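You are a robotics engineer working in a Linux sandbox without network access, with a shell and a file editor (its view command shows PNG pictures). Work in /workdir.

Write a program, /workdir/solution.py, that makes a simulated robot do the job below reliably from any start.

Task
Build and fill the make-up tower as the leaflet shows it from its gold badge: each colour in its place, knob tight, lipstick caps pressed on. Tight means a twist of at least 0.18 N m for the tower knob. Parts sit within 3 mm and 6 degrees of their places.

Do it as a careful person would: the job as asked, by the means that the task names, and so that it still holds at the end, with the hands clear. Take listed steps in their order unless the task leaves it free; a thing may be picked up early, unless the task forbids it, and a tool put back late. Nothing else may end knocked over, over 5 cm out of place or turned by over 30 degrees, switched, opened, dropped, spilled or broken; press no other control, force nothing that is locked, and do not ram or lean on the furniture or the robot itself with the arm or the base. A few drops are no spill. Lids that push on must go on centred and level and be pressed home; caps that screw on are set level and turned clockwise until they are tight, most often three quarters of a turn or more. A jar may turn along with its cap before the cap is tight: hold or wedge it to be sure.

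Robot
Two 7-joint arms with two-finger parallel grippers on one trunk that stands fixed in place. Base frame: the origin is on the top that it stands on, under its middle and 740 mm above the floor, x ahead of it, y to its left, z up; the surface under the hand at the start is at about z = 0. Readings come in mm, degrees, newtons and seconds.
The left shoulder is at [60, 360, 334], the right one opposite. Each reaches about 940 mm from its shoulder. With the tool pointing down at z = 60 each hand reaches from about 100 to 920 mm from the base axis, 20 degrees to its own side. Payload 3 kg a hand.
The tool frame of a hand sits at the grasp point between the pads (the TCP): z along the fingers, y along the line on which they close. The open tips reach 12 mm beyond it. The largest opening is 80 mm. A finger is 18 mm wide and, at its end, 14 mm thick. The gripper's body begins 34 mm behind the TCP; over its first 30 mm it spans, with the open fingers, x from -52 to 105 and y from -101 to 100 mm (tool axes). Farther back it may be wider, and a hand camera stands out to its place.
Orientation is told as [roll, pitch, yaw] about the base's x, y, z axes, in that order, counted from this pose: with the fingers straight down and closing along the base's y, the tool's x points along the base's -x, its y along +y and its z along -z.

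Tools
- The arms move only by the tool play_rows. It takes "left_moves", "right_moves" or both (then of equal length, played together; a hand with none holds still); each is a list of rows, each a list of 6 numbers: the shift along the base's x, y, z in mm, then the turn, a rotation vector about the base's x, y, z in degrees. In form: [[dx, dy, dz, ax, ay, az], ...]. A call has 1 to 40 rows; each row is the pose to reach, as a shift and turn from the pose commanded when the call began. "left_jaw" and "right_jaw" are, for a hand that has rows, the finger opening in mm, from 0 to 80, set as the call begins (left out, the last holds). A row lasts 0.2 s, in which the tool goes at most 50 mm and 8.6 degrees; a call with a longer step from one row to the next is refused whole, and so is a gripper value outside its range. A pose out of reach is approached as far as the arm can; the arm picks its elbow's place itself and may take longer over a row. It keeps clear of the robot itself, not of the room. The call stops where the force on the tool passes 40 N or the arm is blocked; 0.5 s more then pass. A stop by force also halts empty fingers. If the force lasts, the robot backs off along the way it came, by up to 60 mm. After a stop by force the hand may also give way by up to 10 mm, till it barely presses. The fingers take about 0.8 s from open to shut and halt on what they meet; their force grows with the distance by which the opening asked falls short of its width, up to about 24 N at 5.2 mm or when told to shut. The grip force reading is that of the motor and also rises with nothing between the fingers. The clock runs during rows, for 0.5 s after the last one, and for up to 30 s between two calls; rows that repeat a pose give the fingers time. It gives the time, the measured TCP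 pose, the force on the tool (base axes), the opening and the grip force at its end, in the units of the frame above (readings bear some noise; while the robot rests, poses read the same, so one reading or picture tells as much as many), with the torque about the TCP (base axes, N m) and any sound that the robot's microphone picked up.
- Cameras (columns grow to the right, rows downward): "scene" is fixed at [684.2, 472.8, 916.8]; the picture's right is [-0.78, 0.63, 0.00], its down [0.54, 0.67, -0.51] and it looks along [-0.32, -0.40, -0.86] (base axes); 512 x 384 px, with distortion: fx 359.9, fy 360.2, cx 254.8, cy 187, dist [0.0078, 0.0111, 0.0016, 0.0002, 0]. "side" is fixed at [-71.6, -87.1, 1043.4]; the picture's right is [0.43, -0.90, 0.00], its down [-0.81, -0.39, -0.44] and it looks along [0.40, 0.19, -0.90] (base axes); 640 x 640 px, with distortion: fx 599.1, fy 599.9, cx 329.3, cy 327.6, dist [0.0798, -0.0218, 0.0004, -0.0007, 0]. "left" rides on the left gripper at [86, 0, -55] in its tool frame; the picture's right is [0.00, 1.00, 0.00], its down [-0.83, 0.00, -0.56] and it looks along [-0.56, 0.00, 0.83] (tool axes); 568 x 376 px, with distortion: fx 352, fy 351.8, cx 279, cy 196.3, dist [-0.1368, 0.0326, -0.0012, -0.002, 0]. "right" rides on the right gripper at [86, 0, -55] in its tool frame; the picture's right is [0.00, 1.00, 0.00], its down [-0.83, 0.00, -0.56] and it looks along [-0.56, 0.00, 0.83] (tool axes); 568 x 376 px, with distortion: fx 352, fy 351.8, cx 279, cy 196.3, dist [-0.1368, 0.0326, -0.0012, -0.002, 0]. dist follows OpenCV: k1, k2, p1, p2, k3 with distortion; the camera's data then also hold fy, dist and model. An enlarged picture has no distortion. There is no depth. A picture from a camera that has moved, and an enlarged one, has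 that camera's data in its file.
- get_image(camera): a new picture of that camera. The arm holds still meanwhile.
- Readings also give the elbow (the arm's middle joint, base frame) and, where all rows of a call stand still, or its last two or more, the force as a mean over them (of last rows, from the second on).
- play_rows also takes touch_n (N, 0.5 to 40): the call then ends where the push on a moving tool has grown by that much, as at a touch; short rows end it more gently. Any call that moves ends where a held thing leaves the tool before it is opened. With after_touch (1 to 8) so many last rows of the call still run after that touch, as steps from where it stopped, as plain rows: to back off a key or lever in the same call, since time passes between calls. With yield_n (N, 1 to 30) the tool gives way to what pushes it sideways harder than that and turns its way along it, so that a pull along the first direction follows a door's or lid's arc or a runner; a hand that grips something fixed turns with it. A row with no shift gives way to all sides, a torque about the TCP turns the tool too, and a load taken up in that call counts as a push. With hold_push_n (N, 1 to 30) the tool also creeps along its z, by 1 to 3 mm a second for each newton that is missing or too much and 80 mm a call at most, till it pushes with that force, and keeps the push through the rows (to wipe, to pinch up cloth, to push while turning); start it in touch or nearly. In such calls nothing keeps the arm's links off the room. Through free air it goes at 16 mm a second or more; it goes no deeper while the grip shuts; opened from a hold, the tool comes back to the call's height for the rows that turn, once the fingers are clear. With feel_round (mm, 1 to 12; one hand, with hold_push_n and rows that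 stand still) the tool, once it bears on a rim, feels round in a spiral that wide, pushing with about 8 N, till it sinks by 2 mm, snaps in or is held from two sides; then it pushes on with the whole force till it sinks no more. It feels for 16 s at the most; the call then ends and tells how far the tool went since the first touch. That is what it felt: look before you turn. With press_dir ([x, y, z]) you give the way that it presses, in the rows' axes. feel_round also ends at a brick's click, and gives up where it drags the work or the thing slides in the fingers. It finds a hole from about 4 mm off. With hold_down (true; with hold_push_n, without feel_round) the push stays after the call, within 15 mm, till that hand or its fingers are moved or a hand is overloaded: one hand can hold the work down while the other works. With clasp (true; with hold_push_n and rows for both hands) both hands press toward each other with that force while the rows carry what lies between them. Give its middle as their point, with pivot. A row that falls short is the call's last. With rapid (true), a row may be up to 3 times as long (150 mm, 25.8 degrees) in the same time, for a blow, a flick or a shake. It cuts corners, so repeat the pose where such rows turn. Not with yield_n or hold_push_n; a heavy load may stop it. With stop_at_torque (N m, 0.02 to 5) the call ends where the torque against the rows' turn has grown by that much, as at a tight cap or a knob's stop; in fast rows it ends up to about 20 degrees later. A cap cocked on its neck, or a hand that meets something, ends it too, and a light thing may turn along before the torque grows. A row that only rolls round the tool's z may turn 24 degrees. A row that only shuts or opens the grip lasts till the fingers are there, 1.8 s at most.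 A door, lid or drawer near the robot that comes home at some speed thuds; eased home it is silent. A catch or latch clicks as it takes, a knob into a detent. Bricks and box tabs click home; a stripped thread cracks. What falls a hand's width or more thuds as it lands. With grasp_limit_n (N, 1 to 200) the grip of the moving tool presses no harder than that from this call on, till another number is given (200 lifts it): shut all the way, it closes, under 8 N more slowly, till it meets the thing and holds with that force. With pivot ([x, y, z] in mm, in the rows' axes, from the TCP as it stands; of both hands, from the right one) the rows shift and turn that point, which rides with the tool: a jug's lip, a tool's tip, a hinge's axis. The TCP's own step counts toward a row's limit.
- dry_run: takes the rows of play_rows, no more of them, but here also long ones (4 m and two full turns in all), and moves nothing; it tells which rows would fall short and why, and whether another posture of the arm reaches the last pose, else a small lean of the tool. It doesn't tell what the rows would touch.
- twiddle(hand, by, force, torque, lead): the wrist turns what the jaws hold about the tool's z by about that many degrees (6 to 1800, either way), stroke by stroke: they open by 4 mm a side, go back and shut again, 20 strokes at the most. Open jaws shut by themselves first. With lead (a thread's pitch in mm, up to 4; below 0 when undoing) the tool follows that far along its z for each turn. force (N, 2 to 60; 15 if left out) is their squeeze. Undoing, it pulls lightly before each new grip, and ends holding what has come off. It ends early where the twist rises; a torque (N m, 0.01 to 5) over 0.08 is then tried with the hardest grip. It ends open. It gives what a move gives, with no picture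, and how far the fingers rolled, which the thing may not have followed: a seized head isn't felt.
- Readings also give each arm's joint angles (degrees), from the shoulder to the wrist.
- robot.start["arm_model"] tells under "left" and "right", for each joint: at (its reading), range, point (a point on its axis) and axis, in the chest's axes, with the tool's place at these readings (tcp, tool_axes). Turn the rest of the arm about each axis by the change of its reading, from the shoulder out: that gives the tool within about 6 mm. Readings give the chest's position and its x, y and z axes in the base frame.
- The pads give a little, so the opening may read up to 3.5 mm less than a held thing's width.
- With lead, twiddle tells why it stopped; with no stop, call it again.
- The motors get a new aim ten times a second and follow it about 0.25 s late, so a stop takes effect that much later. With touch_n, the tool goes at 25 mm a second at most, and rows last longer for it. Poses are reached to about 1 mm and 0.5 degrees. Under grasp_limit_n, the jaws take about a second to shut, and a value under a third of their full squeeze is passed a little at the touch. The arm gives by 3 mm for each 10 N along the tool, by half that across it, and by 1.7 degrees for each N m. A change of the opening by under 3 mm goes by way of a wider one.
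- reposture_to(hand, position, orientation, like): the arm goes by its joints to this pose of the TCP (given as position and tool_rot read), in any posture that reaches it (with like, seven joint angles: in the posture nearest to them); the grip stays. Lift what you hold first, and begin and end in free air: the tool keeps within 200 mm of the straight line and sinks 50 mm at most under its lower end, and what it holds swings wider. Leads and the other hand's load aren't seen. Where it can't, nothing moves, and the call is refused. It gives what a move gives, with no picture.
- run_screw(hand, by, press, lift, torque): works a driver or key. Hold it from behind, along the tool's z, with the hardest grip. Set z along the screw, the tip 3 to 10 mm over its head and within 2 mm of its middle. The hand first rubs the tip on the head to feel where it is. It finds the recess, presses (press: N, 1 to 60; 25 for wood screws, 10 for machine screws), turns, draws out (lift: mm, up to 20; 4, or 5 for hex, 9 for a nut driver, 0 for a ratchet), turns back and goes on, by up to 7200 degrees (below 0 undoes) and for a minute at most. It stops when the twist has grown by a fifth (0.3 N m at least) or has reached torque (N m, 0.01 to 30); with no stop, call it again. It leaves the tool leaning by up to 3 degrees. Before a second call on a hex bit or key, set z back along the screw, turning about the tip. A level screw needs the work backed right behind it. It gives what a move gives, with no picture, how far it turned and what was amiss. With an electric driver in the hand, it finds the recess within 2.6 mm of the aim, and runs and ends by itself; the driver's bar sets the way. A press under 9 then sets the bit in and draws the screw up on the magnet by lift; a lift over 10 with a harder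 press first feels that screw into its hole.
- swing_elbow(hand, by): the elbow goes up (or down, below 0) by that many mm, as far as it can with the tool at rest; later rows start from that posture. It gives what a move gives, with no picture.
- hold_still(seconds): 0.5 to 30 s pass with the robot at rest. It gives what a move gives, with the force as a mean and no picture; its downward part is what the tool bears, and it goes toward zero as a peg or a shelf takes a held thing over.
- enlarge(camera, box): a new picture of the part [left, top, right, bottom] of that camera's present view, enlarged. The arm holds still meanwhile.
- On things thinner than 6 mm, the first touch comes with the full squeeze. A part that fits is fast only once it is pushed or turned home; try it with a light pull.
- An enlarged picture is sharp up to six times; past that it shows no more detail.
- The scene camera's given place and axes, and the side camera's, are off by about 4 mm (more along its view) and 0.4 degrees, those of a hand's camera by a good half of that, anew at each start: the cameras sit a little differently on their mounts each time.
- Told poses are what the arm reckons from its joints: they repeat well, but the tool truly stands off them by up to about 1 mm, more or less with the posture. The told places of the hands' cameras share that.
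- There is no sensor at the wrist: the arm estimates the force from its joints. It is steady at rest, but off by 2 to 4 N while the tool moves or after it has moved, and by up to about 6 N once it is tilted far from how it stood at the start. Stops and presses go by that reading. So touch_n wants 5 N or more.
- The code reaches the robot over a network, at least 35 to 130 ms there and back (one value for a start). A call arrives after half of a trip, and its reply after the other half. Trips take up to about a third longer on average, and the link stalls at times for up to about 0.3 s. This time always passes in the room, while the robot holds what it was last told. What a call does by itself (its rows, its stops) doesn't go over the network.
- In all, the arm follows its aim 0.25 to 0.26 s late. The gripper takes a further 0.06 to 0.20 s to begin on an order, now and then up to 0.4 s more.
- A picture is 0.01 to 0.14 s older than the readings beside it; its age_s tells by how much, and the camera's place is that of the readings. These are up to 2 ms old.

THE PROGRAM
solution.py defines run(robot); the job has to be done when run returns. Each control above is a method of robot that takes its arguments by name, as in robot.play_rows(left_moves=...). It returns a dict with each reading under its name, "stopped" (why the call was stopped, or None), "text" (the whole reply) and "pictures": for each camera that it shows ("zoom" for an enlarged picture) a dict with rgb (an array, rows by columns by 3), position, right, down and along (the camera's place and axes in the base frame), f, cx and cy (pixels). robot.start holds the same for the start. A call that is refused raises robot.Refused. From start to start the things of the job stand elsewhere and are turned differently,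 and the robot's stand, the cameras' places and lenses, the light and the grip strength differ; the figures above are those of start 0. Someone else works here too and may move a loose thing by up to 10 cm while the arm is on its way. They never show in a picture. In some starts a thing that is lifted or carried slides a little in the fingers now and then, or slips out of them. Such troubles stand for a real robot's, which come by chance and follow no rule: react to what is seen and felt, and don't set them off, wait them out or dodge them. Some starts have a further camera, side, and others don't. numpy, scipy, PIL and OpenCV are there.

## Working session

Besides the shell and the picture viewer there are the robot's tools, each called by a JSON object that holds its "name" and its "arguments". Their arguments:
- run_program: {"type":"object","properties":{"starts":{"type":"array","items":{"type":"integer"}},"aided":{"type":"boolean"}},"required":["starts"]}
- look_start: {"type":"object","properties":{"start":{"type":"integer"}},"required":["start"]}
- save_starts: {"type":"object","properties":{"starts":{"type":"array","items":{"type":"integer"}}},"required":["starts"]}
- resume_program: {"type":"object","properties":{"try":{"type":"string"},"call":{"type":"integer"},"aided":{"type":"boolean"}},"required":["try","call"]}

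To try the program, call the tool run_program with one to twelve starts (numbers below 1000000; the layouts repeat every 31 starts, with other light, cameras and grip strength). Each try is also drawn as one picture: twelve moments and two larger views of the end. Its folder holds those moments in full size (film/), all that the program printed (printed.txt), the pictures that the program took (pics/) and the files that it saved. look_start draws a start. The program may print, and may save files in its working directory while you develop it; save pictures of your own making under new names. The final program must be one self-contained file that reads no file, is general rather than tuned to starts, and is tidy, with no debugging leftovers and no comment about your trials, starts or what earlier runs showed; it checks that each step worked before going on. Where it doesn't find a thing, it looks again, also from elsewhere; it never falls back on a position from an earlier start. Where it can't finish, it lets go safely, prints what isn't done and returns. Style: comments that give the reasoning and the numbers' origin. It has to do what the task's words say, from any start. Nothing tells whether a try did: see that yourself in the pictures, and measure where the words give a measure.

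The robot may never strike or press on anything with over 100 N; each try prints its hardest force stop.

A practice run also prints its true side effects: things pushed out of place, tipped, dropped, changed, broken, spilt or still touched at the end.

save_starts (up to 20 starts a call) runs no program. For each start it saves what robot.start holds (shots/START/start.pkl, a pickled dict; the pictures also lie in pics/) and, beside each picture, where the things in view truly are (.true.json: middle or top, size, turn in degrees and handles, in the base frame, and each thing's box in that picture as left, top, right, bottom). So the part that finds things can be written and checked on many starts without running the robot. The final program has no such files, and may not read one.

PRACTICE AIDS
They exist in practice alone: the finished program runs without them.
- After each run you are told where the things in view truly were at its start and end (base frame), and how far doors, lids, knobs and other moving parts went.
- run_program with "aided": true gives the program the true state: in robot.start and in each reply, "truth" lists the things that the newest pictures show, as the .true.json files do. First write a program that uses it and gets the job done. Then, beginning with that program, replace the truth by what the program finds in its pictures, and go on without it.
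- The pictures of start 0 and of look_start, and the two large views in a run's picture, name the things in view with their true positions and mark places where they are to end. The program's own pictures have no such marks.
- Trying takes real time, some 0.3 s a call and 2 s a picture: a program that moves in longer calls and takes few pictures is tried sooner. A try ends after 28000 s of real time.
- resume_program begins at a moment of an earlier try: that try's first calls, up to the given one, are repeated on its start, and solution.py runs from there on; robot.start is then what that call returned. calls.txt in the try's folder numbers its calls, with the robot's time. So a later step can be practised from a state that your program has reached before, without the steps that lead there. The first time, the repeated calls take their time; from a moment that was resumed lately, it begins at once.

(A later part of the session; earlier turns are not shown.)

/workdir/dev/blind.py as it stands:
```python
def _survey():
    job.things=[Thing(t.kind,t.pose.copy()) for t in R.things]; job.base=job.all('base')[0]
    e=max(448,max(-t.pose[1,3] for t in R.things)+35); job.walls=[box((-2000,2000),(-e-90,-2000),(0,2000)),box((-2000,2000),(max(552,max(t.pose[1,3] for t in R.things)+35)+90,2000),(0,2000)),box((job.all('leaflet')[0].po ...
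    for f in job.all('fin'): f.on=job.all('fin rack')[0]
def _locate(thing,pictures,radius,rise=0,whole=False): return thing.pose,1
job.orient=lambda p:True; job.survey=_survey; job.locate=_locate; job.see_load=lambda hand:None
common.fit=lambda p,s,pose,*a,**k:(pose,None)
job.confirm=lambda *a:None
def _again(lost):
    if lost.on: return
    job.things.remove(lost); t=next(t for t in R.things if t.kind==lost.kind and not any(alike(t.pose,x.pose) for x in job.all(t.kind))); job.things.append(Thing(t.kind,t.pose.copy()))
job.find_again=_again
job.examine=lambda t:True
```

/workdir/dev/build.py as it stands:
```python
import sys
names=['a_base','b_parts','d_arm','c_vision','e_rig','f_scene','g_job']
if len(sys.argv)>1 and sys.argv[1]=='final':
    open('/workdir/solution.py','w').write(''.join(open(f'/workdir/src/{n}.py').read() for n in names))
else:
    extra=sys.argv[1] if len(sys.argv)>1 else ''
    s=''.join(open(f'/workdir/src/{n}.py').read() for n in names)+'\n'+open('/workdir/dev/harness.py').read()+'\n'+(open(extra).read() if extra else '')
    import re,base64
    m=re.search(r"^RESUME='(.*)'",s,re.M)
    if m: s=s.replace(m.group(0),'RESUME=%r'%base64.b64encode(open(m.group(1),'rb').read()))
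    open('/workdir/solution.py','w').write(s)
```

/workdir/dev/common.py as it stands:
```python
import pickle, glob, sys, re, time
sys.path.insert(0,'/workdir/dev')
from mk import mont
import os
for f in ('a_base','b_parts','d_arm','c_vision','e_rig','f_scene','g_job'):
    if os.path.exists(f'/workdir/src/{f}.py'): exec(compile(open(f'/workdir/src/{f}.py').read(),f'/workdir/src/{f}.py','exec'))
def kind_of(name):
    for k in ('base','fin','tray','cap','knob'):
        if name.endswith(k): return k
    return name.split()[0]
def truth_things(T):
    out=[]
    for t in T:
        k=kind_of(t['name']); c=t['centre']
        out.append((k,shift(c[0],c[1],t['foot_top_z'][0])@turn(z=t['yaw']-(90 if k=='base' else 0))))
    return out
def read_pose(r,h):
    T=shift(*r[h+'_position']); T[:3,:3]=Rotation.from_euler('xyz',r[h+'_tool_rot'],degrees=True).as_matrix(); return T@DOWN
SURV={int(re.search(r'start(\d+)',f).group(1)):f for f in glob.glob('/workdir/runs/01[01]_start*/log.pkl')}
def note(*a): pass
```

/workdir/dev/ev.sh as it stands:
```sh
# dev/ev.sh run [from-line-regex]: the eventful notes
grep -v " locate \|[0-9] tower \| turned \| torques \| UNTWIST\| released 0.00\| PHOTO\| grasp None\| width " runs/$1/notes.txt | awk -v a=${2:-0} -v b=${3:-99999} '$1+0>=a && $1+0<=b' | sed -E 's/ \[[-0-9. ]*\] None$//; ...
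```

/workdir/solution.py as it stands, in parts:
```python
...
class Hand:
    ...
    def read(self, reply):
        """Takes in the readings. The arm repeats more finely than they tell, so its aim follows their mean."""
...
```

```bash
cd /workdir; export OMP_NUM_THREADS=1; (timeout 500 python3 dev/mock.py '[24]' '{1:0,6:1,10:1,11:1,16:1}' > /tmp/o1.txt 2>&1 &) ; timeout 500 python3 dev/mock.py '[16,3]' blind; sleep 100; cat /tmp/o1.txt; grep -v " locate \| tower \| turned \| torques \| grasp \| down \| released" /tmp/mock24.txt | cut -c1-170 | tail -70
```

```text
16 ok calls 473 sim 594 cpu 33 ['60 repost', '211 repost', '473 repost']
3 ok calls 514 sim 648 cpu 59 ['188 repost', '251 repost', '402 repost']
2 UNTWIST right [34.2 -26.0 0.87 129.2 0.40 76.8 34.9] [-9.5 -41.9 -0.00 122.8 0.01 99.2 -9.5] None
27 width -1 -888.0 0.00 748.0 0.00
27 width 1 -892.0 0.00 772.0 0.00
27 base <636.0 4.0 0.0|0.0> [[0.74 <293.0 97.0 0.0|-0.2>] [0.08 <465.4 305.9 0.0|0.0>] [-0.01 <-222.5 0.6 0.0|0.0>]]
27 tray [[0.73 <491.0 291.1 0.0|1.0>] [0.02 <-156.0 -11.0 0.0|34.5>] [0.01 <417.6 -461.8 0.0|50.6>]]
27 fin rack [[0.84 <220.0 289.5 0.0|71.0>] [0.02 <351.8 -102.6 0.0|104.7>] [0.02 <446.8 -382.7 0.0|43.7>]]
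27 wooden rack [[0.97 <469.7 -402.6 0.0|133.6>] [0.02 <124.4 -142.1 0.0|89.4>]]
27 yellow [[0.94 <416.1 426.0 0.0|-0.5>] [0.28 <368.8 -430.1 0.0|0.1>] [0.11 <472.5 -202.7 0.0|0.0>]]
27 green [[0.86 <226.0 388.2 0.0|-1.6>]]
27 blue [[0.94 <514.0 150.1 0.0|-1.2>]]
27 red [[0.84 <326.0 -85.0 0.0|-0.2>] [0.37 <401.0 -64.0 0.0|0.0>] [0.03 <448.0 -135.2 0.0|0.3>]]
27 orange [[0.84 <138.0 -173.1 0.0|-0.1>] [0.13 <401.0 -64.0 0.0|0.2>] [0.13 <141.7 -56.3 0.0|-0.3>]]
27 pink [[0.84 <401.0 -63.9 0.0|-0.2>] [0.13 <448.0 -135.1 0.0|0.0>]]
27 purple [[0.78 <448.0 -135.0 0.0|-0.3>] [0.78 <448.0 -135.0 0.0|-0.3>]]
27 knob [[0.93 <360.8 -427.4 0.0|-0.3>] [0.59 <272.3 -299.5 0.0|0.3>] [0.45 <139.0 -56.6 0.0|0.3>]]
27 cap [[0.95 <141.7 -56.3 0.0|0.1>] [0.94 <270.1 -298.0 0.0|0.2>] [0.94 <482.0 -202.0 0.0|0.3>] [0.94 <472.3 -272.0 0.0|0.2>]]
27 black [[0.81 <512.9 402.0 0.0|-0.9>] [0.14 <-172.8 -78.7 0.0|-0.0>] [0.11 <-201.9 149.6 0.0|0.0>]]
27 fin []
27 base []
35 badge <293.0 97.0 0.0|-34.0> [0.00 0.99 0.00 0.00] 0.81
35 plan directly fin right <268.3 272.9 4.0|71.0> 0.00 4.9 0.94 11 [0.00 0.00 1.00]
44 DROPPED fin <268.0 273.0 68.0|71.0> the held thing left the tool None
44 TROUBLE Lost("the fin isn't where it was")
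54 fin [[0.98 <351.2 262.6 0.0|41.1>] [0.27 <349.2 263.0 1.5|40.3 s90.0>]]
61 examine fin <351.2 262.6 0.0|41.1> 2 [<351.2 262.5 0.0|41.0> <338.9 270.8 1.5|63.7 s90.0>] [0.98 0.08]
61 plan directly fin right <351.2 262.5 0.0|41.0> 15.0 1.08 1.08 17 [0.00 0.00 1.00]
81 sits fin [0.17 0.26 0.21 0.00 0.00 0.02] 0.98
81 DONE 1
81 TOWER right 20.4 8.0 <293.0 97.0 0.0|56.0> <373.0 57.0 0.0|101.0> 0.00
94 moved None <373.0 57.0 0.0|101.0>
95 plan directly fin left <236.1 284.0 4.0|71.0> 60.0 12.8 1.66 11 [-0.28 -0.82 0.50]
115 sits fin [-0.80 -1.25 3.4 0.00 -0.00 2.13] 0.91
115 DONE 2
115 plan directly fin left <204.0 295.0 4.0|71.0> 45.0 17.4 5.0 11 [-0.23 -0.67 0.71]
134 sits fin [-0.10 0.44 -0.35 0.00 0.00 0.04] 0.97
134 DONE 3
134 plan by_a_spot fin right <171.8 306.1 4.0|71.0> 30.0 2.78 1.32 80 [0.00 0.00 1.00]
145 DROPPED fin <172.0 306.0 68.0|71.0> the held thing left the tool None
145 TROUBLE Lost("the fin isn't where it was")
155 fin [[0.97 <133.5 195.5 1.5|166.6 s90.0>] [0.19 <172.2 219.7 0.0|76.8>]]
157 UNTWIST left [-127.3 -86.0 26.7 113.7 46.7 142.0 -85.4] [-9.5 -41.9 0.00 122.8 0.01 99.2 -9.5] None
164 examine fin <133.5 195.5 1.5|166.6 s90.0> 2 [<155.8 210.0 0.0|73.5> <133.5 195.5 1.5|166.8 s90.0>] [0.19 0.98]
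164 plan by_a_spot fin left <133.5 195.5 1.5|166.8 s90.0> 60.0 10.4 0.96 80 [-0.11 -0.49 0.87]
175 TROUBLE Lost("the fin isn't where it was")
187 fin [[0.98 <133.5 195.5 1.5|166.7 s90.0>] [0.21 <169.8 207.3 0.0|77.7>]]
193 examine fin <133.5 195.5 1.5|166.7 s90.0> 2 [<155.8 210.0 0.0|73.5> <133.5 195.5 1.5|166.7 s90.0>] [0.20 0.98]
193 plan by_a_spot fin right <133.5 195.5 1.5|166.7 s90.0> 66.0 10.9 1.20 80 [-0.09 -0.40 0.91]
202 TROUBLE Lost("the fin isn't where it was")
211 fin [[0.98 <133.5 195.5 1.5|166.6 s90.0>] [0.21 <169.8 207.2 0.0|77.9>]]
217 examine fin <133.5 195.5 1.5|166.6 s90.0> 2 [<155.8 210.3 0.0|72.7> <133.5 195.5 1.5|166.7 s90.0>] [0.19 0.98]
```

```bash
cd /workdir; pkill -f mock.py; python3 dev/build.py; python3 -c "import ast;ast.parse(open('solution.py').read())"; grep -c FORCED solution.py; cp -r src /tmp/src_033; (OMP_NUM_THREADS=1 nohup python3 dev/mock.py 'list(range(31))' blind > /tmp/m_all.txt 2>&1 &)
```

```text
0
```

{"name": "run_program", "arguments": {"starts": [31,35,36,53,60,61,38,51,56,70,74,81], "aided": true}}

```text
start 31: the program ran to its end; ended at 1057 s after 596 calls; force stops 0; side effects: none; picture: runs/033_start31/film.png
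truly, at the start (base frame, mm): make-up tower base middle [199.0, 34.0, 45.0], turned -85.0 degrees; divider fin middle [176.0, 226.0, 32.0], turned -104.0 degrees; blue night cream pot middle [364.0, 459.0, 17.0], turned 95.0 degrees; red lipstick middle [466.0, -229.0, 32.0], turned -36.0 degrees; divider fin middle [209.0, 218.0, 32.0], turned -104.0 degrees; green clay mask pot middle [541.0, 426.0, 17.0], turned -8.0 degrees; pink lipstick middle [349.0, -129.0, 32.0], turned -126.0 degrees; divider fin middle [242.0, 209.0, 32.0], turned -104.0 degrees; yellow lip butter pot middle [443.0, 450.0, 17.0], turned -46.0 degrees; purple lipstick middle [326.0, -337.0, 32.0], turned -73.0 degrees; divider fin middle [275.0, 201.0, 32.0], turned -104.0 degrees; black eye gel pot middle [184.0, 422.0, 17.0], turned -75.0 degrees; orange lipstick middle [400.0, -53.0, 32.0], turned -159.0 degrees; lipstick tray middle [412.0, 261.0, 11.0], turned -121.0 degrees; gold lipstick cap middle [186.0, -204.0, 19.0], turned 45.0 degrees; gold lipstick cap middle [485.0, 21.0, 19.0], turned 88.0 degrees
truly, at the end (base frame, mm): make-up tower base middle [299.0, 11.0, 45.0], turned -33.0 degrees; divider fin middle [260.0, 36.0, 42.0], turned 148.0 degrees; blue night cream pot middle [248.0, -1.0, 31.0], turned -88.0 degrees; red lipstick middle [277.0, -24.0, 108.0], turned -24.0 degrees; divider fin middle [325.0, 50.0, 42.0], turned 58.0 degrees; green clay mask pot middle [351.0, 21.0, 31.0], turned 4.0 degrees; pink lipstick middle [320.0, 43.0, 108.0], turned 126.0 degrees; divider fin middle [339.0, -15.0, 42.0], turned -33.0 degrees; yellow lip butter pot middle [288.0, 63.0, 31.0], turned 41.0 degrees; purple lipstick middle [332.0, -12.0, 108.0], turned -61.0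 degrees; divider fin middle [273.0, -30.0, 42.0], turned 57.0 degrees; black eye gel pot middle [311.0, -41.0, 31.0], turned 178.0 degrees; orange lipstick middle [264.0, 32.0, 108.0], turned 78.0 degrees; lipstick tray middle [299.0, 10.0, 81.0], turned -123.0 degrees; gold lipstick cap middle [277.0, -24.0, 129.0], turned 162.0 degrees; gold lipstick cap middle [320.0, 43.0, 129.0], turned 41.0 degrees

start 35: the program ran to its end; ended at 842 s after 509 calls; force stops 0; side effects: none; picture: runs/033_start35/film.png
truly, at the start (base frame, mm): make-up tower base middle [471.0, 35.0, 45.0], turned 175.0 degrees; divider fin middle [246.0, 216.0, 32.0], turned -109.0 degrees; blue night cream pot middle [294.0, -11.0, 17.0], turned -39.0 degrees; red lipstick middle [481.0, -325.0, 32.0], turned 56.0 degrees; divider fin middle [278.0, 205.0, 32.0], turned -109.0 degrees; green clay mask pot middle [233.0, 388.0, 17.0], turned -140.0 degrees; pink lipstick middle [320.0, -134.0, 32.0], turned -167.0 degrees; divider fin middle [311.0, 194.0, 32.0], turned -109.0 degrees; yellow lip butter pot middle [229.0, 111.0, 17.0], turned -126.0 degrees; purple lipstick middle [300.0, -434.0, 32.0], turned 41.0 degrees; divider fin middle [343.0, 183.0, 32.0], turned -109.0 degrees; black eye gel pot middle [382.0, 428.0, 17.0], turned 3.0 degrees; orange lipstick middle [261.0, 49.0, 32.0], turned 74.0 degrees; lipstick tray middle [509.0, 229.0, 11.0], turned -78.0 degrees; gold lipstick cap middle [162.0, -236.0, 19.0], turned 24.0 degrees; gold lipstick cap middle [512.0, -212.0, 19.0], turned -160.0 degrees
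truly, at the end (base frame, mm): make-up tower base middle [471.0, 34.0, 45.0], turned 175.0 degrees; divider fin middle [518.0, 30.0, 42.0], turned -6.0 degrees; blue night cream pot middle [512.0, 68.0, 31.0], turned -15.0 degrees; red lipstick middle [473.0, 74.0, 108.0], turned 96.0 degrees; divider fin middle [476.0, 83.0, 42.0], turned -95.0 degrees; green clay mask pot middle [429.0, 0.0, 31.0], turned 78.0 degrees; pink lipstick middle [466.0, -6.0, 108.0], turned -127.0 degrees; divider fin middle [423.0, 39.0, 42.0], turned 174.0 degrees; yellow lip butter pot middle [505.0, -7.0, 31.0], turned 140.0 degrees; purple lipstick middle [430.0, 38.0, 108.0], turned 66.0 degrees; divider fin middle [466.0, -13.0, 42.0], turned -95.0 degrees; black eye gel pot middle [436.0, 76.0, 31.0], turned 118.0 degrees; orange lipstick middle [510.0, 30.0, 108.0], turned 69.0 degrees; lipstick tray middle [470.0, 34.0, 81.0], turned -95.0 degrees; gold lipstick cap middle [473.0, 74.0, 129.0], turned 108.0 degrees; gold lipstick cap middle [430.0, 38.0, 129.0], turned -167.0 degrees

start 36: the program ran to its end; ended at 946 s after 537 calls; force stops 0; side effects: none; picture: runs/033_start36/film.png
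truly, at the start (base frame, mm): make-up tower base middle [340.0, -21.0, 45.0], turned -94.0 degrees; divider fin middle [197.0, 165.0, 32.0], turned -88.0 degrees; blue night cream pot middle [199.0, 69.0, 17.0], turned 41.0 degrees; red lipstick middle [444.0, -212.0, 32.0], turned -116.0 degrees; divider fin middle [231.0, 166.0, 32.0], turned -88.0 degrees; green clay mask pot middle [423.0, 416.0, 17.0], turned 8.0 degrees; pink lipstick middle [117.0, -13.0, 32.0], turned 87.0 degrees; divider fin middle [265.0, 168.0, 32.0], turned -88.0 degrees; yellow lip butter pot middle [530.0, -6.0, 17.0], turned -119.0 degrees; purple lipstick middle [505.0, -69.0, 32.0], turned -13.0 degrees; divider fin middle [299.0, 169.0, 32.0], turned -88.0 degrees; black eye gel pot middle [298.0, 264.0, 17.0], turned -43.0 degrees; orange lipstick middle [384.0, -182.0, 32.0], turned 84.0 degrees; lipstick tray middle [428.0, 187.0, 11.0], turned -144.0 degrees; gold lipstick cap middle [427.0, -268.0, 19.0], turned 86.0 degrees; gold lipstick cap middle [464.0, -152.0, 19.0], turned 169.0 degrees
truly, at the end (base frame, mm): make-up tower base middle [340.0, -21.0, 45.0], turned -95.0 degrees; divider fin middle [344.0, 27.0, 42.0], turned -95.0 degrees; blue night cream pot middle [306.0, 20.0, 31.0], turned 126.0 degrees; red lipstick middle [298.0, -17.0, 108.0], turned -139.0 degrees; divider fin middle [387.0, -25.0, 42.0], turned 175.0 degrees; green clay mask pot middle [374.0, -62.0, 31.0], turned -42.0 degrees; pink lipstick middle [378.0, -25.0, 108.0], turned -129.0 degrees; divider fin middle [336.0, -68.0, 42.0], turned -95.0 degrees; yellow lip butter pot middle [381.0, 13.0, 31.0], turned -79.0 degrees; purple lipstick middle [335.0, -61.0, 108.0], turned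 26.0 degrees; divider fin middle [293.0, -17.0, 42.0], turned 175.0 degrees; black eye gel pot middle [299.0, -56.0, 31.0], turned -168.0 degrees; orange lipstick middle [343.0, 19.0, 108.0], turned 123.0 degrees; lipstick tray middle [339.0, -21.0, 81.0], turned 175.0 degrees; gold lipstick cap middle [343.0, 19.0, 129.0], turned 80.0 degrees; gold lipstick cap middle [335.0, -61.0, 129.0], turned 177.0 degrees

start 53: the program ran to its end; ended at 803 s after 502 calls; force stops 0; side effects: none; picture: runs/033_start53/film.png
truly, at the start (base frame, mm): make-up tower base middle [387.0, -9.0, 45.0], turned -167.0 degrees; divider fin middle [295.0, 189.0, 32.0], turned -85.0 degrees; blue night cream pot middle [458.0, 425.0, 17.0], turned 99.0 degrees; red lipstick middle [409.0, -289.0, 32.0], turned 73.0 degrees; divider fin middle [329.0, 192.0, 32.0], turned -85.0 degrees; green clay mask pot middle [375.0, 311.0, 17.0], turned 148.0 degrees; pink lipstick middle [214.0, -42.0, 32.0], turned -1.0 degrees; divider fin middle [363.0, 195.0, 32.0], turned -85.0 degrees; yellow lip butter pot middle [509.0, 157.0, 17.0], turned 1.0 degrees; purple lipstick middle [383.0, -226.0, 32.0], turned 128.0 degrees; divider fin middle [397.0, 197.0, 32.0], turned -85.0 degrees; black eye gel pot middle [162.0, 448.0, 17.0], turned -68.0 degrees; orange lipstick middle [542.0, -15.0, 32.0], turned 112.0 degrees; lipstick tray middle [522.0, 321.0, 11.0], turned 4.0 degrees; gold lipstick cap middle [152.0, 71.0, 19.0], turned 122.0 degrees; gold lipstick cap middle [359.0, -453.0, 19.0], turned -171.0 degrees
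truly, at the end (base frame, mm): make-up tower base middle [388.0, -11.0, 45.0], turned -167.0 degrees; divider fin middle [378.0, 36.0, 42.0], turned -77.0 degrees; blue night cream pot middle [416.0, 35.0, 31.0], turned 156.0 degrees; red lipstick middle [379.0, 27.0, 108.0], turned 41.0 degrees; divider fin middle [342.0, -21.0, 42.0], turned -167.0 degrees; green clay mask pot middle [360.0, -55.0, 31.0], turned 40.0 degrees; pink lipstick middle [397.0, -50.0, 108.0], turned -32.0 degrees; divider fin middle [435.0, 0.0, 42.0], turned -167.0 degrees; yellow lip butter pot middle [434.0, -39.0, 31.0], turned -16.0 degrees; purple lipstick middle [349.0, -21.0, 108.0], turned 140.0 degrees; divider fin middle [400.0, -58.0, 42.0], turned -77.0 degrees; black eye gel pot middle [343.0, 17.0, 31.0], turned 35.0 degrees; orange lipstick middle [427.0, -2.0, 108.0], turned 140.0 degrees; lipstick tray middle [389.0, -11.0, 81.0], turned 13.0 degrees; gold lipstick cap middle [349.0, -21.0, 129.0], turned 120.0 degrees; gold lipstick cap middle [379.0, 27.0, 129.0], turned -144.0 degrees

start 60: the program ran to its end; ended at 1033 s after 578 calls; force stops 0; side effects: none; picture: runs/033_start60/film.png
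truly, at the start (base frame, mm): make-up tower base middle [455.0, 74.0, 45.0], turned 14.0 degrees; divider fin middle [282.0, 367.0, 32.0], turned -122.0 degrees; blue night cream pot middle [507.0, 240.0, 17.0], turned 168.0 degrees; red lipstick middle [199.0, 224.0, 32.0], turned 16.0 degrees; divider fin middle [311.0, 349.0, 32.0], turned -122.0 degrees; green clay mask pot middle [170.0, 471.0, 17.0], turned 43.0 degrees; pink lipstick middle [103.0, -10.0, 32.0], turned -105.0 degrees; divider fin middle [340.0, 331.0, 32.0], turned -122.0 degrees; yellow lip butter pot middle [279.0, 185.0, 17.0], turned -5.0 degrees; purple lipstick middle [449.0, -147.0, 32.0], turned -171.0 degrees; divider fin middle [369.0, 313.0, 32.0], turned -122.0 degrees; black eye gel pot middle [333.0, 524.0, 17.0], turned -42.0 degrees; orange lipstick middle [118.0, -75.0, 32.0], turned -155.0 degrees; lipstick tray middle [493.0, 423.0, 11.0], turned -18.0 degrees; gold lipstick cap middle [201.0, -111.0, 19.0], turned -85.0 degrees; gold lipstick cap middle [105.0, -150.0, 19.0], turned -172.0 degrees
truly, at the end (base frame, mm): make-up tower base middle [455.0, 73.0, 45.0], turned 14.0 degrees; divider fin middle [500.0, 85.0, 42.0], turned 14.0 degrees; blue night cream pot middle [428.0, 28.0, 31.0], turned 61.0 degrees; red lipstick middle [463.0, 34.0, 108.0], turned -152.0 degrees; divider fin middle [409.0, 62.0, 42.0], turned -166.0 degrees; green clay mask pot middle [483.0, 119.0, 31.0], turned 55.0 degrees; pink lipstick middle [445.0, 112.0, 108.0], turned -137.0 degrees; divider fin middle [443.0, 119.0, 42.0], turned 104.0 degrees; yellow lip butter pot middle [409.0, 101.0, 31.0], turned 114.0 degrees; purple lipstick middle [494.0, 81.0, 108.0], turned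 -173.0 degrees; divider fin middle [467.0, 27.0, 42.0], turned 104.0 degrees; black eye gel pot middle [499.0, 47.0, 31.0], turned -131.0 degrees; orange lipstick middle [416.0, 63.0, 108.0], turned -172.0 degrees; lipstick tray middle [455.0, 73.0, 81.0], turned 13.0 degrees; gold lipstick cap middle [494.0, 81.0, 129.0], turned -73.0 degrees; gold lipstick cap middle [463.0, 34.0, 129.0], turned -53.0 degrees

start 61: the program ran to its end; ended at 1021 s after 594 calls; force stops 0; side effects: none; picture: runs/033_start61/film.png
truly, at the start (base frame, mm): make-up tower base middle [350.0, 0.0, 45.0], turned -90.0 degrees; divider fin middle [278.0, 190.0, 32.0], turned -111.0 degrees; blue night cream pot middle [504.0, 352.0, 17.0], turned 85.0 degrees; red lipstick middle [204.0, -93.0, 32.0], turned 102.0 degrees; divider fin middle [310.0, 178.0, 32.0], turned -111.0 degrees; green clay mask pot middle [208.0, 337.0, 17.0], turned -30.0 degrees; pink lipstick middle [449.0, -360.0, 32.0], turned -1.0 degrees; divider fin middle [342.0, 166.0, 32.0], turned -111.0 degrees; yellow lip butter pot middle [191.0, 29.0, 17.0], turned 157.0 degrees; purple lipstick middle [380.0, -127.0, 32.0], turned 98.0 degrees; divider fin middle [374.0, 154.0, 32.0], turned -111.0 degrees; black eye gel pot middle [148.0, 124.0, 17.0], turned -129.0 degrees; orange lipstick middle [211.0, -32.0, 32.0], turned 83.0 degrees; lipstick tray middle [492.0, 243.0, 11.0], turned -84.0 degrees; gold lipstick cap middle [504.0, 53.0, 19.0], turned -109.0 degrees; gold lipstick cap middle [462.0, -290.0, 19.0], turned -108.0 degrees
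truly, at the end (base frame, mm): make-up tower base middle [350.0, 0.0, 45.0], turned -90.0 degrees; divider fin middle [303.0, 0.0, 42.0], turned 179.0 degrees; blue night cream pot middle [313.0, 38.0, 31.0], turned -20.0 degrees; red lipstick middle [308.0, 1.0, 108.0], turned 102.0 degrees; divider fin middle [350.0, -47.0, 42.0], turned -91.0 degrees; green clay mask pot middle [388.0, -38.0, 31.0], turned -46.0 degrees; pink lipstick middle [389.0, 2.0, 108.0], turned -2.0 degrees; divider fin middle [397.0, 1.0, 42.0], turned -180.0 degrees; yellow lip butter pot middle [388.0, 38.0, 31.0], turned 112.0 degrees; purple lipstick middle [349.0, -38.0, 108.0], turned 82.0 degrees; divider fin middle [350.0, 48.0, 42.0], turned -90.0 degrees; black eye gel pot middle [313.0, -37.0, 31.0], turned 155.0 degrees; orange lipstick middle [348.0, 41.0, 108.0], turned 99.0 degrees; lipstick tray middle [349.0, 1.0, 81.0], turned -90.0 degrees; gold lipstick cap middle [348.0, 41.0, 129.0], turned -95.0 degrees; gold lipstick cap middle [308.0, 1.0, 129.0], turned -108.0 degrees

start 38: the program ran to its end; ended at 1433 s after 814 calls; force stops 0; side effects: none; picture: runs/033_start38/film.png
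truly, at the start (base frame, mm): make-up tower base middle [250.0, -200.0, 45.0], turned -90.0 degrees; divider fin middle [245.0, -17.0, 32.0], turned -68.0 degrees; blue night cream pot middle [24.0, -198.0, 17.0], turned 42.0 degrees; red lipstick middle [161.0, -69.0, 32.0], turned -174.0 degrees; divider fin middle [276.0, -4.0, 32.0], turned -68.0 degrees; green clay mask pot middle [58.0, 131.0, 17.0], turned 103.0 degrees; pink lipstick middle [468.0, -449.0, 32.0], turned 67.0 degrees; divider fin middle [308.0, 8.0, 32.0], turned -68.0 degrees; yellow lip butter pot middle [411.0, 119.0, 17.0], turned -94.0 degrees; purple lipstick middle [244.0, -341.0, 32.0], turned 146.0 degrees; divider fin middle [339.0, 21.0, 32.0], turned -68.0 degrees; black eye gel pot middle [-71.0, -64.0, 17.0], turned 75.0 degrees; orange lipstick middle [345.0, -455.0, 32.0], turned 107.0 degrees; lipstick tray middle [429.0, -148.0, 11.0], turned 6.0 degrees; gold lipstick cap middle [456.0, -331.0, 19.0], turned 92.0 degrees; gold lipstick cap middle [222.0, -417.0, 19.0], turned 105.0 degrees
truly, at the end (base frame, mm): make-up tower base middle [259.0, -160.0, 45.0], turned 91.0 degrees; divider fin middle [259.0, -112.0, 42.0], turned -90.0 degrees; blue night cream pot middle [298.0, -196.0, 31.0], turned -128.0 degrees; red lipstick middle [299.0, -159.0, 108.0], turned -128.0 degrees; divider fin middle [260.0, -208.0, 42.0], turned 91.0 degrees; green clay mask pot middle [221.0, -122.0, 31.0], turned -123.0 degrees; pink lipstick middle [219.0, -160.0, 108.0], turned -158.0 degrees; divider fin middle [212.0, -160.0, 42.0], turned -179.0 degrees; yellow lip butter pot middle [222.0, -197.0, 31.0], turned 102.0 degrees; purple lipstick middle [259.0, -120.0, 108.0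], turned 41.0 degrees; divider fin middle [307.0, -159.0, 42.0], turned 1.0 degrees; black eye gel pot middle [296.0, -121.0, 31.0], turned -105.0 degrees; orange lipstick middle [259.0, -200.0, 108.0], turned 167.0 degrees; lipstick tray middle [259.0, -160.0, 81.0], turned 0.0 degrees; gold lipstick cap middle [259.0, -200.0, 129.0], turned 122.0 degrees; gold lipstick cap middle [299.0, -159.0, 129.0], turned 136.0 degrees

start 51: the program ran to its end; ended at 978 s after 585 calls; force stops 5, the hardest at 50 N; side effects: none; picture: runs/033_start51/film.png
truly, at the start (base frame, mm): make-up tower base middle [311.0, 67.0, 45.0], turned -87.0 degrees; divider fin middle [255.0, 221.0, 32.0], turned -89.0 degrees; blue night cream pot middle [240.0, 324.0, 17.0], turned 116.0 degrees; red lipstick middle [268.0, -183.0, 32.0], turned 5.0 degrees; divider fin middle [289.0, 222.0, 32.0], turned -89.0 degrees; green clay mask pot middle [325.0, 325.0, 17.0], turned -158.0 degrees; pink lipstick middle [290.0, -55.0, 32.0], turned 112.0 degrees; divider fin middle [323.0, 222.0, 32.0], turned -89.0 degrees; yellow lip butter pot middle [114.0, 180.0, 17.0], turned 82.0 degrees; purple lipstick middle [380.0, -118.0, 32.0], turned -145.0 degrees; divider fin middle [357.0, 223.0, 32.0], turned -89.0 degrees; black eye gel pot middle [185.0, 482.0, 17.0], turned 148.0 degrees; orange lipstick middle [102.0, -128.0, 32.0], turned 10.0 degrees; lipstick tray middle [493.0, 385.0, 11.0], turned 119.0 degrees; gold lipstick cap middle [429.0, 235.0, 19.0], turned 151.0 degrees; gold lipstick cap middle [426.0, -233.0, 19.0], turned -74.0 degrees
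truly, at the end (base frame, mm): make-up tower base middle [309.0, 67.0, 45.0], turned -89.0 degrees; divider fin middle [309.0, 19.0, 42.0], turned -90.0 degrees; blue night cream pot middle [270.0, 105.0, 31.0], turned -65.0 degrees; red lipstick middle [268.0, 67.0, 108.0], turned 4.0 degrees; divider fin middle [260.0, 67.0, 42.0], turned -180.0 degrees; green clay mask pot middle [347.0, 30.0, 31.0], turned -159.0 degrees; pink lipstick middle [347.0, 69.0, 108.0], turned 7.0 degrees; divider fin middle [356.0, 68.0, 42.0], turned -179.0 degrees; yellow lip butter pot middle [346.0, 106.0, 31.0], turned 158.0 degrees; purple lipstick middle [308.0, 28.0, 108.0], turned 171.0 degrees; divider fin middle [308.0, 116.0, 42.0], turned -90.0 degrees; black eye gel pot middle [272.0, 30.0, 31.0], turned -2.0 degrees; orange lipstick middle [307.0, 108.0, 108.0], turned -5.0 degrees; lipstick tray middle [308.0, 68.0, 81.0], turned 1.0 degrees; gold lipstick cap middle [347.0, 69.0, 129.0], turned 151.0 degrees; gold lipstick cap middle [307.0, 108.0, 129.0], turned -74.0 degrees

start 56: the program ran to its end; ended at 1071 s after 625 calls; force stops 0; side effects: none; picture: runs/033_start56/film.png
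truly, at the start (base frame, mm): make-up tower base middle [255.0, 99.0, 45.0], turned -148.0 degrees; divider fin middle [233.0, 305.0, 32.0], turned -84.0 degrees; red lipstick middle [484.0, -20.0, 32.0], turned 52.0 degrees; divider fin middle [267.0, 309.0, 32.0], turned -84.0 degrees; green clay mask pot middle [466.0, 431.0, 17.0], turned 127.0 degrees; pink lipstick middle [519.0, -155.0, 32.0], turned -16.0 degrees; divider fin middle [301.0, 313.0, 32.0], turned -84.0 degrees; yellow lip butter pot middle [338.0, 512.0, 17.0], turned 57.0 degrees; purple lipstick middle [163.0, -103.0, 32.0], turned -123.0 degrees; divider fin middle [335.0, 316.0, 32.0], turned -84.0 degrees; black eye gel pot middle [242.0, 429.0, 17.0], turned 172.0 degrees; orange lipstick middle [477.0, 59.0, 32.0], turned 25.0 degrees; lipstick tray middle [504.0, 252.0, 11.0], turned 87.0 degrees; gold lipstick cap middle [103.0, -116.0, 19.0], turned 157.0 degrees; gold lipstick cap middle [137.0, -225.0, 19.0], turned -34.0 degrees; gold lipstick cap middle [404.0, 52.0, 19.0], turned 165.0 degrees
truly, at the end (base frame, mm): make-up tower base middle [256.0, 100.0, 45.0], turned -147.0 degrees; divider fin middle [296.0, 126.0, 42.0], turned 32.0 degrees; red lipstick middle [234.0, 134.0, 108.0], turned 39.0 degrees; divider fin middle [282.0, 60.0, 42.0], turned -57.0 degrees; green clay mask pot middle [245.0, 48.0, 31.0], turned 25.0 degrees; pink lipstick middle [278.0, 67.0, 108.0], turned -29.0 degrees; divider fin middle [229.0, 141.0, 42.0], turned -57.0 degrees; yellow lip butter pot middle [308.0, 88.0, 31.0], turned 15.0 degrees; purple lipstick middle [222.0, 78.0, 108.0], turned -121.0 degrees; divider fin middle [216.0, 74.0, 42.0], turned 33.0 degrees; black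 eye gel pot middle [205.0, 111.0, 31.0], turned 77.0 degrees; orange lipstick middle [290.0, 121.0, 108.0], turned 63.0 degrees; lipstick tray middle [256.0, 100.0, 81.0], turned 123.0 degrees; gold lipstick cap middle [290.0, 121.0, 129.0], turned 129.0 degrees; gold lipstick cap middle [234.0, 134.0, 129.0], turned 43.0 degrees; gold lipstick cap middle [278.0, 67.0, 129.0], turned 138.0 degrees

start 70: the program ran to its end; ended at 876 s after 525 calls; force stops 0; side effects: none; picture: runs/033_start70/film.png
truly, at the start (base frame, mm): make-up tower base middle [375.0, 15.0, 45.0], turned -172.0 degrees; divider fin middle [256.0, 170.0, 32.0], turned -73.0 degrees; blue night cream pot middle [264.0, 478.0, 17.0], turned -44.0 degrees; red lipstick middle [527.0, -22.0, 32.0], turned 45.0 degrees; divider fin middle [288.0, 179.0, 32.0], turned -73.0 degrees; green clay mask pot middle [159.0, 78.0, 17.0], turned -27.0 degrees; pink lipstick middle [536.0, -85.0, 32.0], turned -14.0 degrees; divider fin middle [321.0, 189.0, 32.0], turned -73.0 degrees; yellow lip butter pot middle [96.0, 154.0, 17.0], turned -168.0 degrees; purple lipstick middle [431.0, -262.0, 32.0], turned 148.0 degrees; divider fin middle [353.0, 199.0, 32.0], turned -73.0 degrees; black eye gel pot middle [213.0, 407.0, 17.0], turned -155.0 degrees; orange lipstick middle [549.0, -207.0, 32.0], turned -154.0 degrees; lipstick tray middle [483.0, 221.0, 11.0], turned -152.0 degrees; gold lipstick cap middle [507.0, 71.0, 19.0], turned 166.0 degrees; gold lipstick cap middle [135.0, -69.0, 19.0], turned 166.0 degrees
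truly, at the end (base frame, mm): make-up tower base middle [375.0, 14.0, 45.0], turned -172.0 degrees; divider fin middle [368.0, 61.0, 42.0], turned -82.0 degrees; blue night cream pot middle [407.0, 56.0, 31.0], turned -22.0 degrees; red lipstick middle [368.0, 54.0, 108.0], turned -7.0 degrees; divider fin middle [328.0, 7.0, 42.0], turned -172.0 degrees; green clay mask pot middle [343.0, -28.0, 31.0], turned -110.0 degrees; pink lipstick middle [380.0, -26.0, 108.0], turned -21.0 degrees; divider fin middle [382.0, -32.0, 42.0], turned -82.0 degrees; yellow lip butter pot middle [417.0, -18.0, 31.0], turned 170.0 degrees; purple lipstick middle [334.0, 8.0, 108.0], turned 141.0 degrees; divider fin middle [422.0, 21.0, 42.0], turned -172.0 degrees; black eye gel pot middle [333.0, 46.0, 31.0], turned 18.0 degrees; orange lipstick middle [414.0, 19.0, 108.0], turned -161.0 degrees; lipstick tray middle [374.0, 14.0, 81.0], turned -171.0 degrees; gold lipstick cap middle [334.0, 8.0, 129.0], turned 174.0 degrees; gold lipstick cap middle [414.0, 19.0, 129.0], turned -171.0 degrees

start 74: the program ran to its end; ended at 983 s after 591 calls; force stops 0; side effects: none; picture: runs/033_start74/film.png
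truly, at the start (base frame, mm): make-up tower base middle [321.0, -223.0, 45.0], turned 95.0 degrees; divider fin middle [269.0, -21.0, 32.0], turned -126.0 degrees; blue night cream pot middle [176.0, -39.0, 17.0], turned -40.0 degrees; red lipstick middle [337.0, -360.0, 32.0], turned -78.0 degrees; divider fin middle [296.0, -41.0, 32.0], turned -126.0 degrees; green clay mask pot middle [437.0, 172.0, 17.0], turned 154.0 degrees; pink lipstick middle [321.0, -455.0, 32.0], turned 175.0 degrees; divider fin middle [324.0, -61.0, 32.0], turned -126.0 degrees; yellow lip butter pot middle [299.0, 189.0, 17.0], turned 109.0 degrees; purple lipstick middle [115.0, -507.0, 32.0], turned -43.0 degrees; divider fin middle [352.0, -81.0, 32.0], turned -126.0 degrees; black eye gel pot middle [107.0, -41.0, 17.0], turned -124.0 degrees; orange lipstick middle [441.0, -369.0, 32.0], turned -57.0 degrees; lipstick tray middle [522.0, 37.0, 11.0], turned 58.0 degrees; gold lipstick cap middle [451.0, -580.0, 19.0], turned -84.0 degrees; gold lipstick cap middle [485.0, -401.0, 19.0], turned 90.0 degrees
truly, at the end (base frame, mm): make-up tower base middle [320.0, -222.0, 45.0], turned -86.0 degrees; divider fin middle [317.0, -174.0, 42.0], turned 95.0 degrees; blue night cream pot middle [279.0, -186.0, 31.0], turned 173.0 degrees; red lipstick middle [280.0, -225.0, 108.0], turned -44.0 degrees; divider fin middle [368.0, -218.0, 42.0], turned -176.0 degrees; green clay mask pot middle [361.0, -256.0, 31.0], turned 83.0 degrees; pink lipstick middle [361.0, -219.0, 108.0], turned 164.0 degrees; divider fin middle [324.0, -270.0, 42.0], turned 95.0 degrees; yellow lip butter pot middle [355.0, -181.0, 31.0], turned 128.0 degrees; purple lipstick middle [324.0, -262.0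, 108.0], turned 21.0 degrees; divider fin middle [272.0, -225.0, 42.0], turned -176.0 degrees; black eye gel pot middle [287.0, -262.0, 31.0], turned 89.0 degrees; orange lipstick middle [318.0, -182.0, 108.0], turned -98.0 degrees; lipstick tray middle [321.0, -222.0, 81.0], turned 94.0 degrees; gold lipstick cap middle [318.0, -182.0, 129.0], turned -19.0 degrees; gold lipstick cap middle [361.0, -219.0, 129.0], turned 109.0 degrees

start 81: the program ran to its end; ended at 1144 s after 663 calls; force stops 0; side effects: none; picture: runs/033_start81/film.png
truly, at the start (base frame, mm): make-up tower base middle [350.0, 100.0, 45.0], turned -90.0 degrees; divider fin middle [192.0, 296.0, 32.0], turned -104.0 degrees; blue night cream pot middle [143.0, 457.0, 17.0], turned -66.0 degrees; red lipstick middle [363.0, -201.0, 32.0], turned -88.0 degrees; divider fin middle [225.0, 287.0, 32.0], turned -104.0 degrees; green clay mask pot middle [231.0, 415.0, 17.0], turned 63.0 degrees; pink lipstick middle [145.0, -108.0, 32.0], turned -133.0 degrees; divider fin middle [258.0, 279.0, 32.0], turned -104.0 degrees; yellow lip butter pot middle [356.0, 568.0, 17.0], turned -71.0 degrees; purple lipstick middle [468.0, 11.0, 32.0], turned -173.0 degrees; divider fin middle [291.0, 270.0, 32.0], turned -104.0 degrees; black eye gel pot middle [353.0, 241.0, 17.0], turned -42.0 degrees; orange lipstick middle [535.0, -160.0, 32.0], turned -116.0 degrees; lipstick tray middle [399.0, 383.0, 11.0], turned -94.0 degrees; gold lipstick cap middle [503.0, 164.0, 19.0], turned 139.0 degrees; gold lipstick cap middle [224.0, -306.0, 19.0], turned -175.0 degrees
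truly, at the end (base frame, mm): make-up tower base middle [349.0, 100.0, 45.0], turned -180.0 degrees; divider fin middle [349.0, 51.0, 42.0], turned -89.0 degrees; blue night cream pot middle [386.0, 138.0, 31.0], turned -67.0 degrees; red lipstick middle [349.0, 139.0, 108.0], turned -43.0 degrees; divider fin middle [398.0, 100.0, 42.0], turned -1.0 degrees; green clay mask pot middle [312.0, 61.0, 31.0], turned -43.0 degrees; pink lipstick middle [348.0, 60.0, 108.0], turned -147.0 degrees; divider fin middle [300.0, 99.0, 42.0], turned 180.0 degrees; yellow lip butter pot middle [387.0, 63.0, 31.0], turned -146.0 degrees; purple lipstick middle [308.0, 100.0, 108.0], turned -174.0 degrees; divider fin middle [349.0, 147.0, 42.0], turned 91.0 degrees; black eye gel pot middle [312.0, 136.0, 31.0], turned 78.0 degrees; orange lipstick middle [388.0, 100.0, 108.0], turned -117.0 degrees; lipstick tray middle [349.0, 100.0, 81.0], turned -90.0 degrees; gold lipstick cap middle [348.0, 60.0, 129.0], turned 136.0 degrees; gold lipstick cap middle [349.0, 139.0, 129.0], turned 124.0 degrees
```

```bash
cd /workdir; ls runs/033_start51 | grep -v state_; for d in runs/033_*; do echo "== $d $(grep -c DONE $d/notes.txt) $(cat $d/printed.txt | head -2)"; grep "TROUBLE\|DROPPED\|STOPPED\|END\|twist\|ASIDE\|TOWER" $d/notes.txt | cut -c1-130 | sed 's/stopped in row.*//' ; done; cat /tmp/m_all.txt | cut -c1-150
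```

```text
calls.pkl
calls.txt
film
film.png
notes.txt
pics
printed.txt
solution.py
== runs/033_start31 18 
122 TOWER right 10.3 8.0 <199.6 33.3 0.0|-175.5> <299.6 13.3 0.0|-85.5> 0.00
139 TROUBLE OutOfReach('the right hand has no way there')
141 TROUBLE OutOfReach('the left hand has no way there')
143 TROUBLE OutOfReach('the left hand has no way there')
145 TROUBLE OutOfReach('the left hand has no way there')
147 TROUBLE OutOfReach('the left hand has no way there')
149 TROUBLE OutOfReach('the left hand has no way there')
149 TOWER left 11.0 8.0 <299.7 12.6 0.1|-85.5> <299.7 12.6 0.1|-130.5> 0.00
381 twist 0.53 True
501 TROUBLE Lost("the cap isn't where it was")
596 END real 1947 in calls 1609 sim 1056.7 cpu 156
== runs/033_start35 18 
163 TROUBLE OutOfReach('the right hand has no way there')
335 twist 0.28 True
509 END real 1562 in calls 1325 sim 842.0 cpu 109
== runs/033_start36 18 
332 twist 0.33 True
423 TROUBLE Lost("the cap isn't where it was")
537 END real 1690 in calls 1410 sim 945.5 cpu 117
== runs/033_start38 18 
132 TOWER left 12.2 8.0 <250.0 -199.5 0.0|180.0> <260.0 -159.5 0.0|-90.0> 0.00
148 TROUBLE OutOfReach('the right hand has no way there')
218 TOWER left 13.4 8.0 <260.0 -158.9 -0.0|-89.3> <260.0 -158.9 -0.0|0.7> 0.00
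236 TROUBLE OutOfReach('the right hand has no way there')
240 TROUBLE Lost("the blue pot isn't where it was")
270 TROUBLE OutOfReach('the right hand has no way there')
391 twist -0.03 False
438 twist 0.03 True
453 twist 0.28 True
464 ASIDE
609 TROUBLE Lost("the cap isn't where it was")
643 TROUBLE Lost("the cap isn't where it was")
676 TROUBLE Lost("the cap isn't where it was")
790 TROUBLE OutOfReach('the left hand has no way there')
791 TROUBLE OutOfReach('the left hand has no way there')
814 END real 2799 in calls 2433 sim 1432.7 cpu 203
== runs/033_start51 18 
280 twist 0.03 False
301 twist 0.05 False
331 twist 0.07 False
399 twist 0.21 True
585 END real 1959 in calls 1691 sim 978.2 cpu 111
== runs/033_start53 18 
330 twist 0.21 True
502 END real 1723 in calls 1445 sim 802.6 cpu 106
== runs/033_start56 18 
138 DROPPED black <270.6 377.6 179.3|23.5 s21.8> 
138 TROUBLE Lost("the black pot isn't where it was")
162 TROUBLE OutOfReach('the right hand has no way there')
163 TROUBLE OutOfReach('the right hand has no way there')
164 TROUBLE OutOfReach('the right hand has no way there')
165 TROUBLE OutOfReach('the right hand has no way there')
166 TROUBLE OutOfReach('the right hand has no way there')
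267 TROUBLE Lost("the tray isn't where it was")
413 twist 0.26 True
586 ASIDE
625 END real 2213 in calls 1896 sim 1071.1 cpu 145
== runs/033_start60 18 
149 TROUBLE Lost("the black pot isn't where it was")
383 twist 0.57 True
415 ASIDE
578 END real 1813 in calls 1516 sim 1033.4 cpu 133
== runs/033_start61 18 
210 TROUBLE Lost("the tray isn't where it was")
238 DROPPED tray <469.9 327.8 104.2|-82.4 s0.4> 
238 TROUBLE Lost("the tray isn't where it was")
377 twist 0.09 False
400 twist -0.06 False
423 twist 0.31 True
594 END real 1944 in calls 1607 sim 1021.0 cpu 155
== runs/033_start70 18 
327 twist 0.23 True
415 TROUBLE Lost("the cap isn't where it was")
525 END real 1634 in calls 1350 sim 876.4 cpu 121
== runs/033_start74 18 
139 TOWER left 8.9 8.0 <320.5 -222.6 0.0|5.5> <320.5 -222.6 0.0|95.5> 0.00
177 TOWER left 8.9 8.0 <319.3 -221.5 0.0|95.6 s0.1> <319.3 -221.5 0.0|-174.4 s0.1> 0.00
367 twist 0.14 True
382 twist 0.13 True
397 twist 0.27 True
410 ASIDE
591 END real 1760 in calls 1489 sim 982.6 cpu 125
== runs/033_start81 18 
76 TROUBLE OutOfReach('the left hand has no way there')
78 TROUBLE OutOfReach('the left hand has no way there')
80 TROUBLE OutOfReach('the left hand has no way there')
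82 TROUBLE OutOfReach('the left hand has no way there')
84 TROUBLE OutOfReach('the left hand has no way there')
93 ASIDE
130 ASIDE
209 TROUBLE OutOfReach('the right hand has no way there')
210 TROUBLE OutOfReach('the right hand has no way there')
232 TOWER right 12.8 8.0 <349.6 100.3 0.0|179.9> <349.6 100.3 0.0|89.9> 0.00
368 twist 0.03 False
389 twist -0.07 False
409 twist 0.21 False
429 twist -0.03 False
457 twist 0.15 False
477 twist 0.36 True
663 END real 2275 in calls 1966 sim 1144.3 cpu 148
0 ok calls 499 sim 644 cpu 49 ['46 dry right [233. 169. 148.] [  59.   17.   19.  141.   35.   -9. -216.]', '48 dry right [233. 169. 148.] [  59.   17
1 ok calls 479 sim 618 cpu 36 ['81 repost', '130 repost', '196 repost']
2 ok calls 507 sim 648 cpu 56 ['186 repost', '337 repost', '375 repost']
3 ok calls 514 sim 648 cpu 191 ['188 repost', '251 repost', '402 repost']
4 ok calls 500 sim 633 cpu 60 ['313 right short [ 300. -435.   59.] [-82.  -0.  68. 172.  53.  19.  23.]']
5 ok calls 476 sim 605 cpu 46 ['125 repost', '172 repost', '346 repost']
6 ok calls 493 sim 646 cpu 48 ['167 repost', '230 repost', '383 repost']
7 ok calls 525 sim 675 cpu 69 ['409 dry right [162. -68.  30.] [ 69.  13.  -2. 169. -14.  -2. 126.]', '411 dry right [162. -68.  30.] [ 68.  13.  -2. 
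8 ok calls 474 sim 595 cpu 34 ['124 repost', '190 repost', '341 repost']
9 ok calls 486 sim 622 cpu 46 []
10 ok calls 488 sim 625 cpu 46 ['209 repost']
11 ok calls 494 sim 629 cpu 68 ['79 repost', '212 repost', '344 repost']
12 ok calls 519 sim 687 cpu 90 []
13 ok calls 505 sim 672 cpu 129 ['243 repost', '416 repost']
14 ok calls 489 sim 613 cpu 48 ['341 repost', '398 repost', '489 repost']
15 ok calls 550 sim 722 cpu 76 ['10 left short [313. 385.  63.] [  -9.   -0.    9.  172.   65.   17. -152.]', '12 left short [313. 381. 129.] [ -75.  
16 ok calls 473 sim 594 cpu 41 ['60 repost', '211 repost', '473 repost']
17 ok calls 503 sim 645 cpu 54 []
18 ok calls 467 sim 577 cpu 47 ['376 repost', '467 repost']
19 ok calls 520 sim 661 cpu 89 ['23 repost', '63 dry left [193. 291.  46.] [-25.  22.  69. 172. -70.  63.  12.]', '65 dry left [193. 291.  46.] [-25. 
20 ok calls 481 sim 598 cpu 51 ['79 repost', '86 left short [201. 486.  57.] [-32.   0.  -5. 172. -19.  37.  -5.]', '94 left short [213. 481.  77.] [ 
21 ok calls 475 sim 612 cpu 51 ['383 repost']
22 ok calls 468 sim 573 cpu 52 ['209 repost']
23 ok calls 512 sim 664 cpu 67 ['138 dry left [323. 309. 210.] [ 52. -74. -69. 172. -53.  67. 120.]', '233 repost', '385 repost']
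24 ok calls 508 sim 657 cpu 81 ['139 repost', '377 repost', '463 repost']
25 ok calls 474 sim 594 cpu 68 ['107 repost', '214 repost', '428 repost']
26 ok calls 471 sim 592 cpu 64 ['60 repost']
27 ok calls 473 sim 603 cpu 66 ['320 repost', '428 repost']
28 ok calls 494 sim 610 cpu 63 []
29 ok calls 494 sim 651 cpu 51 ['83 repost', '360 repost', '402 repost']
30 ok calls 469 sim 582 cpu 47 ['188 repost', '340 repost', '469 repost']
```

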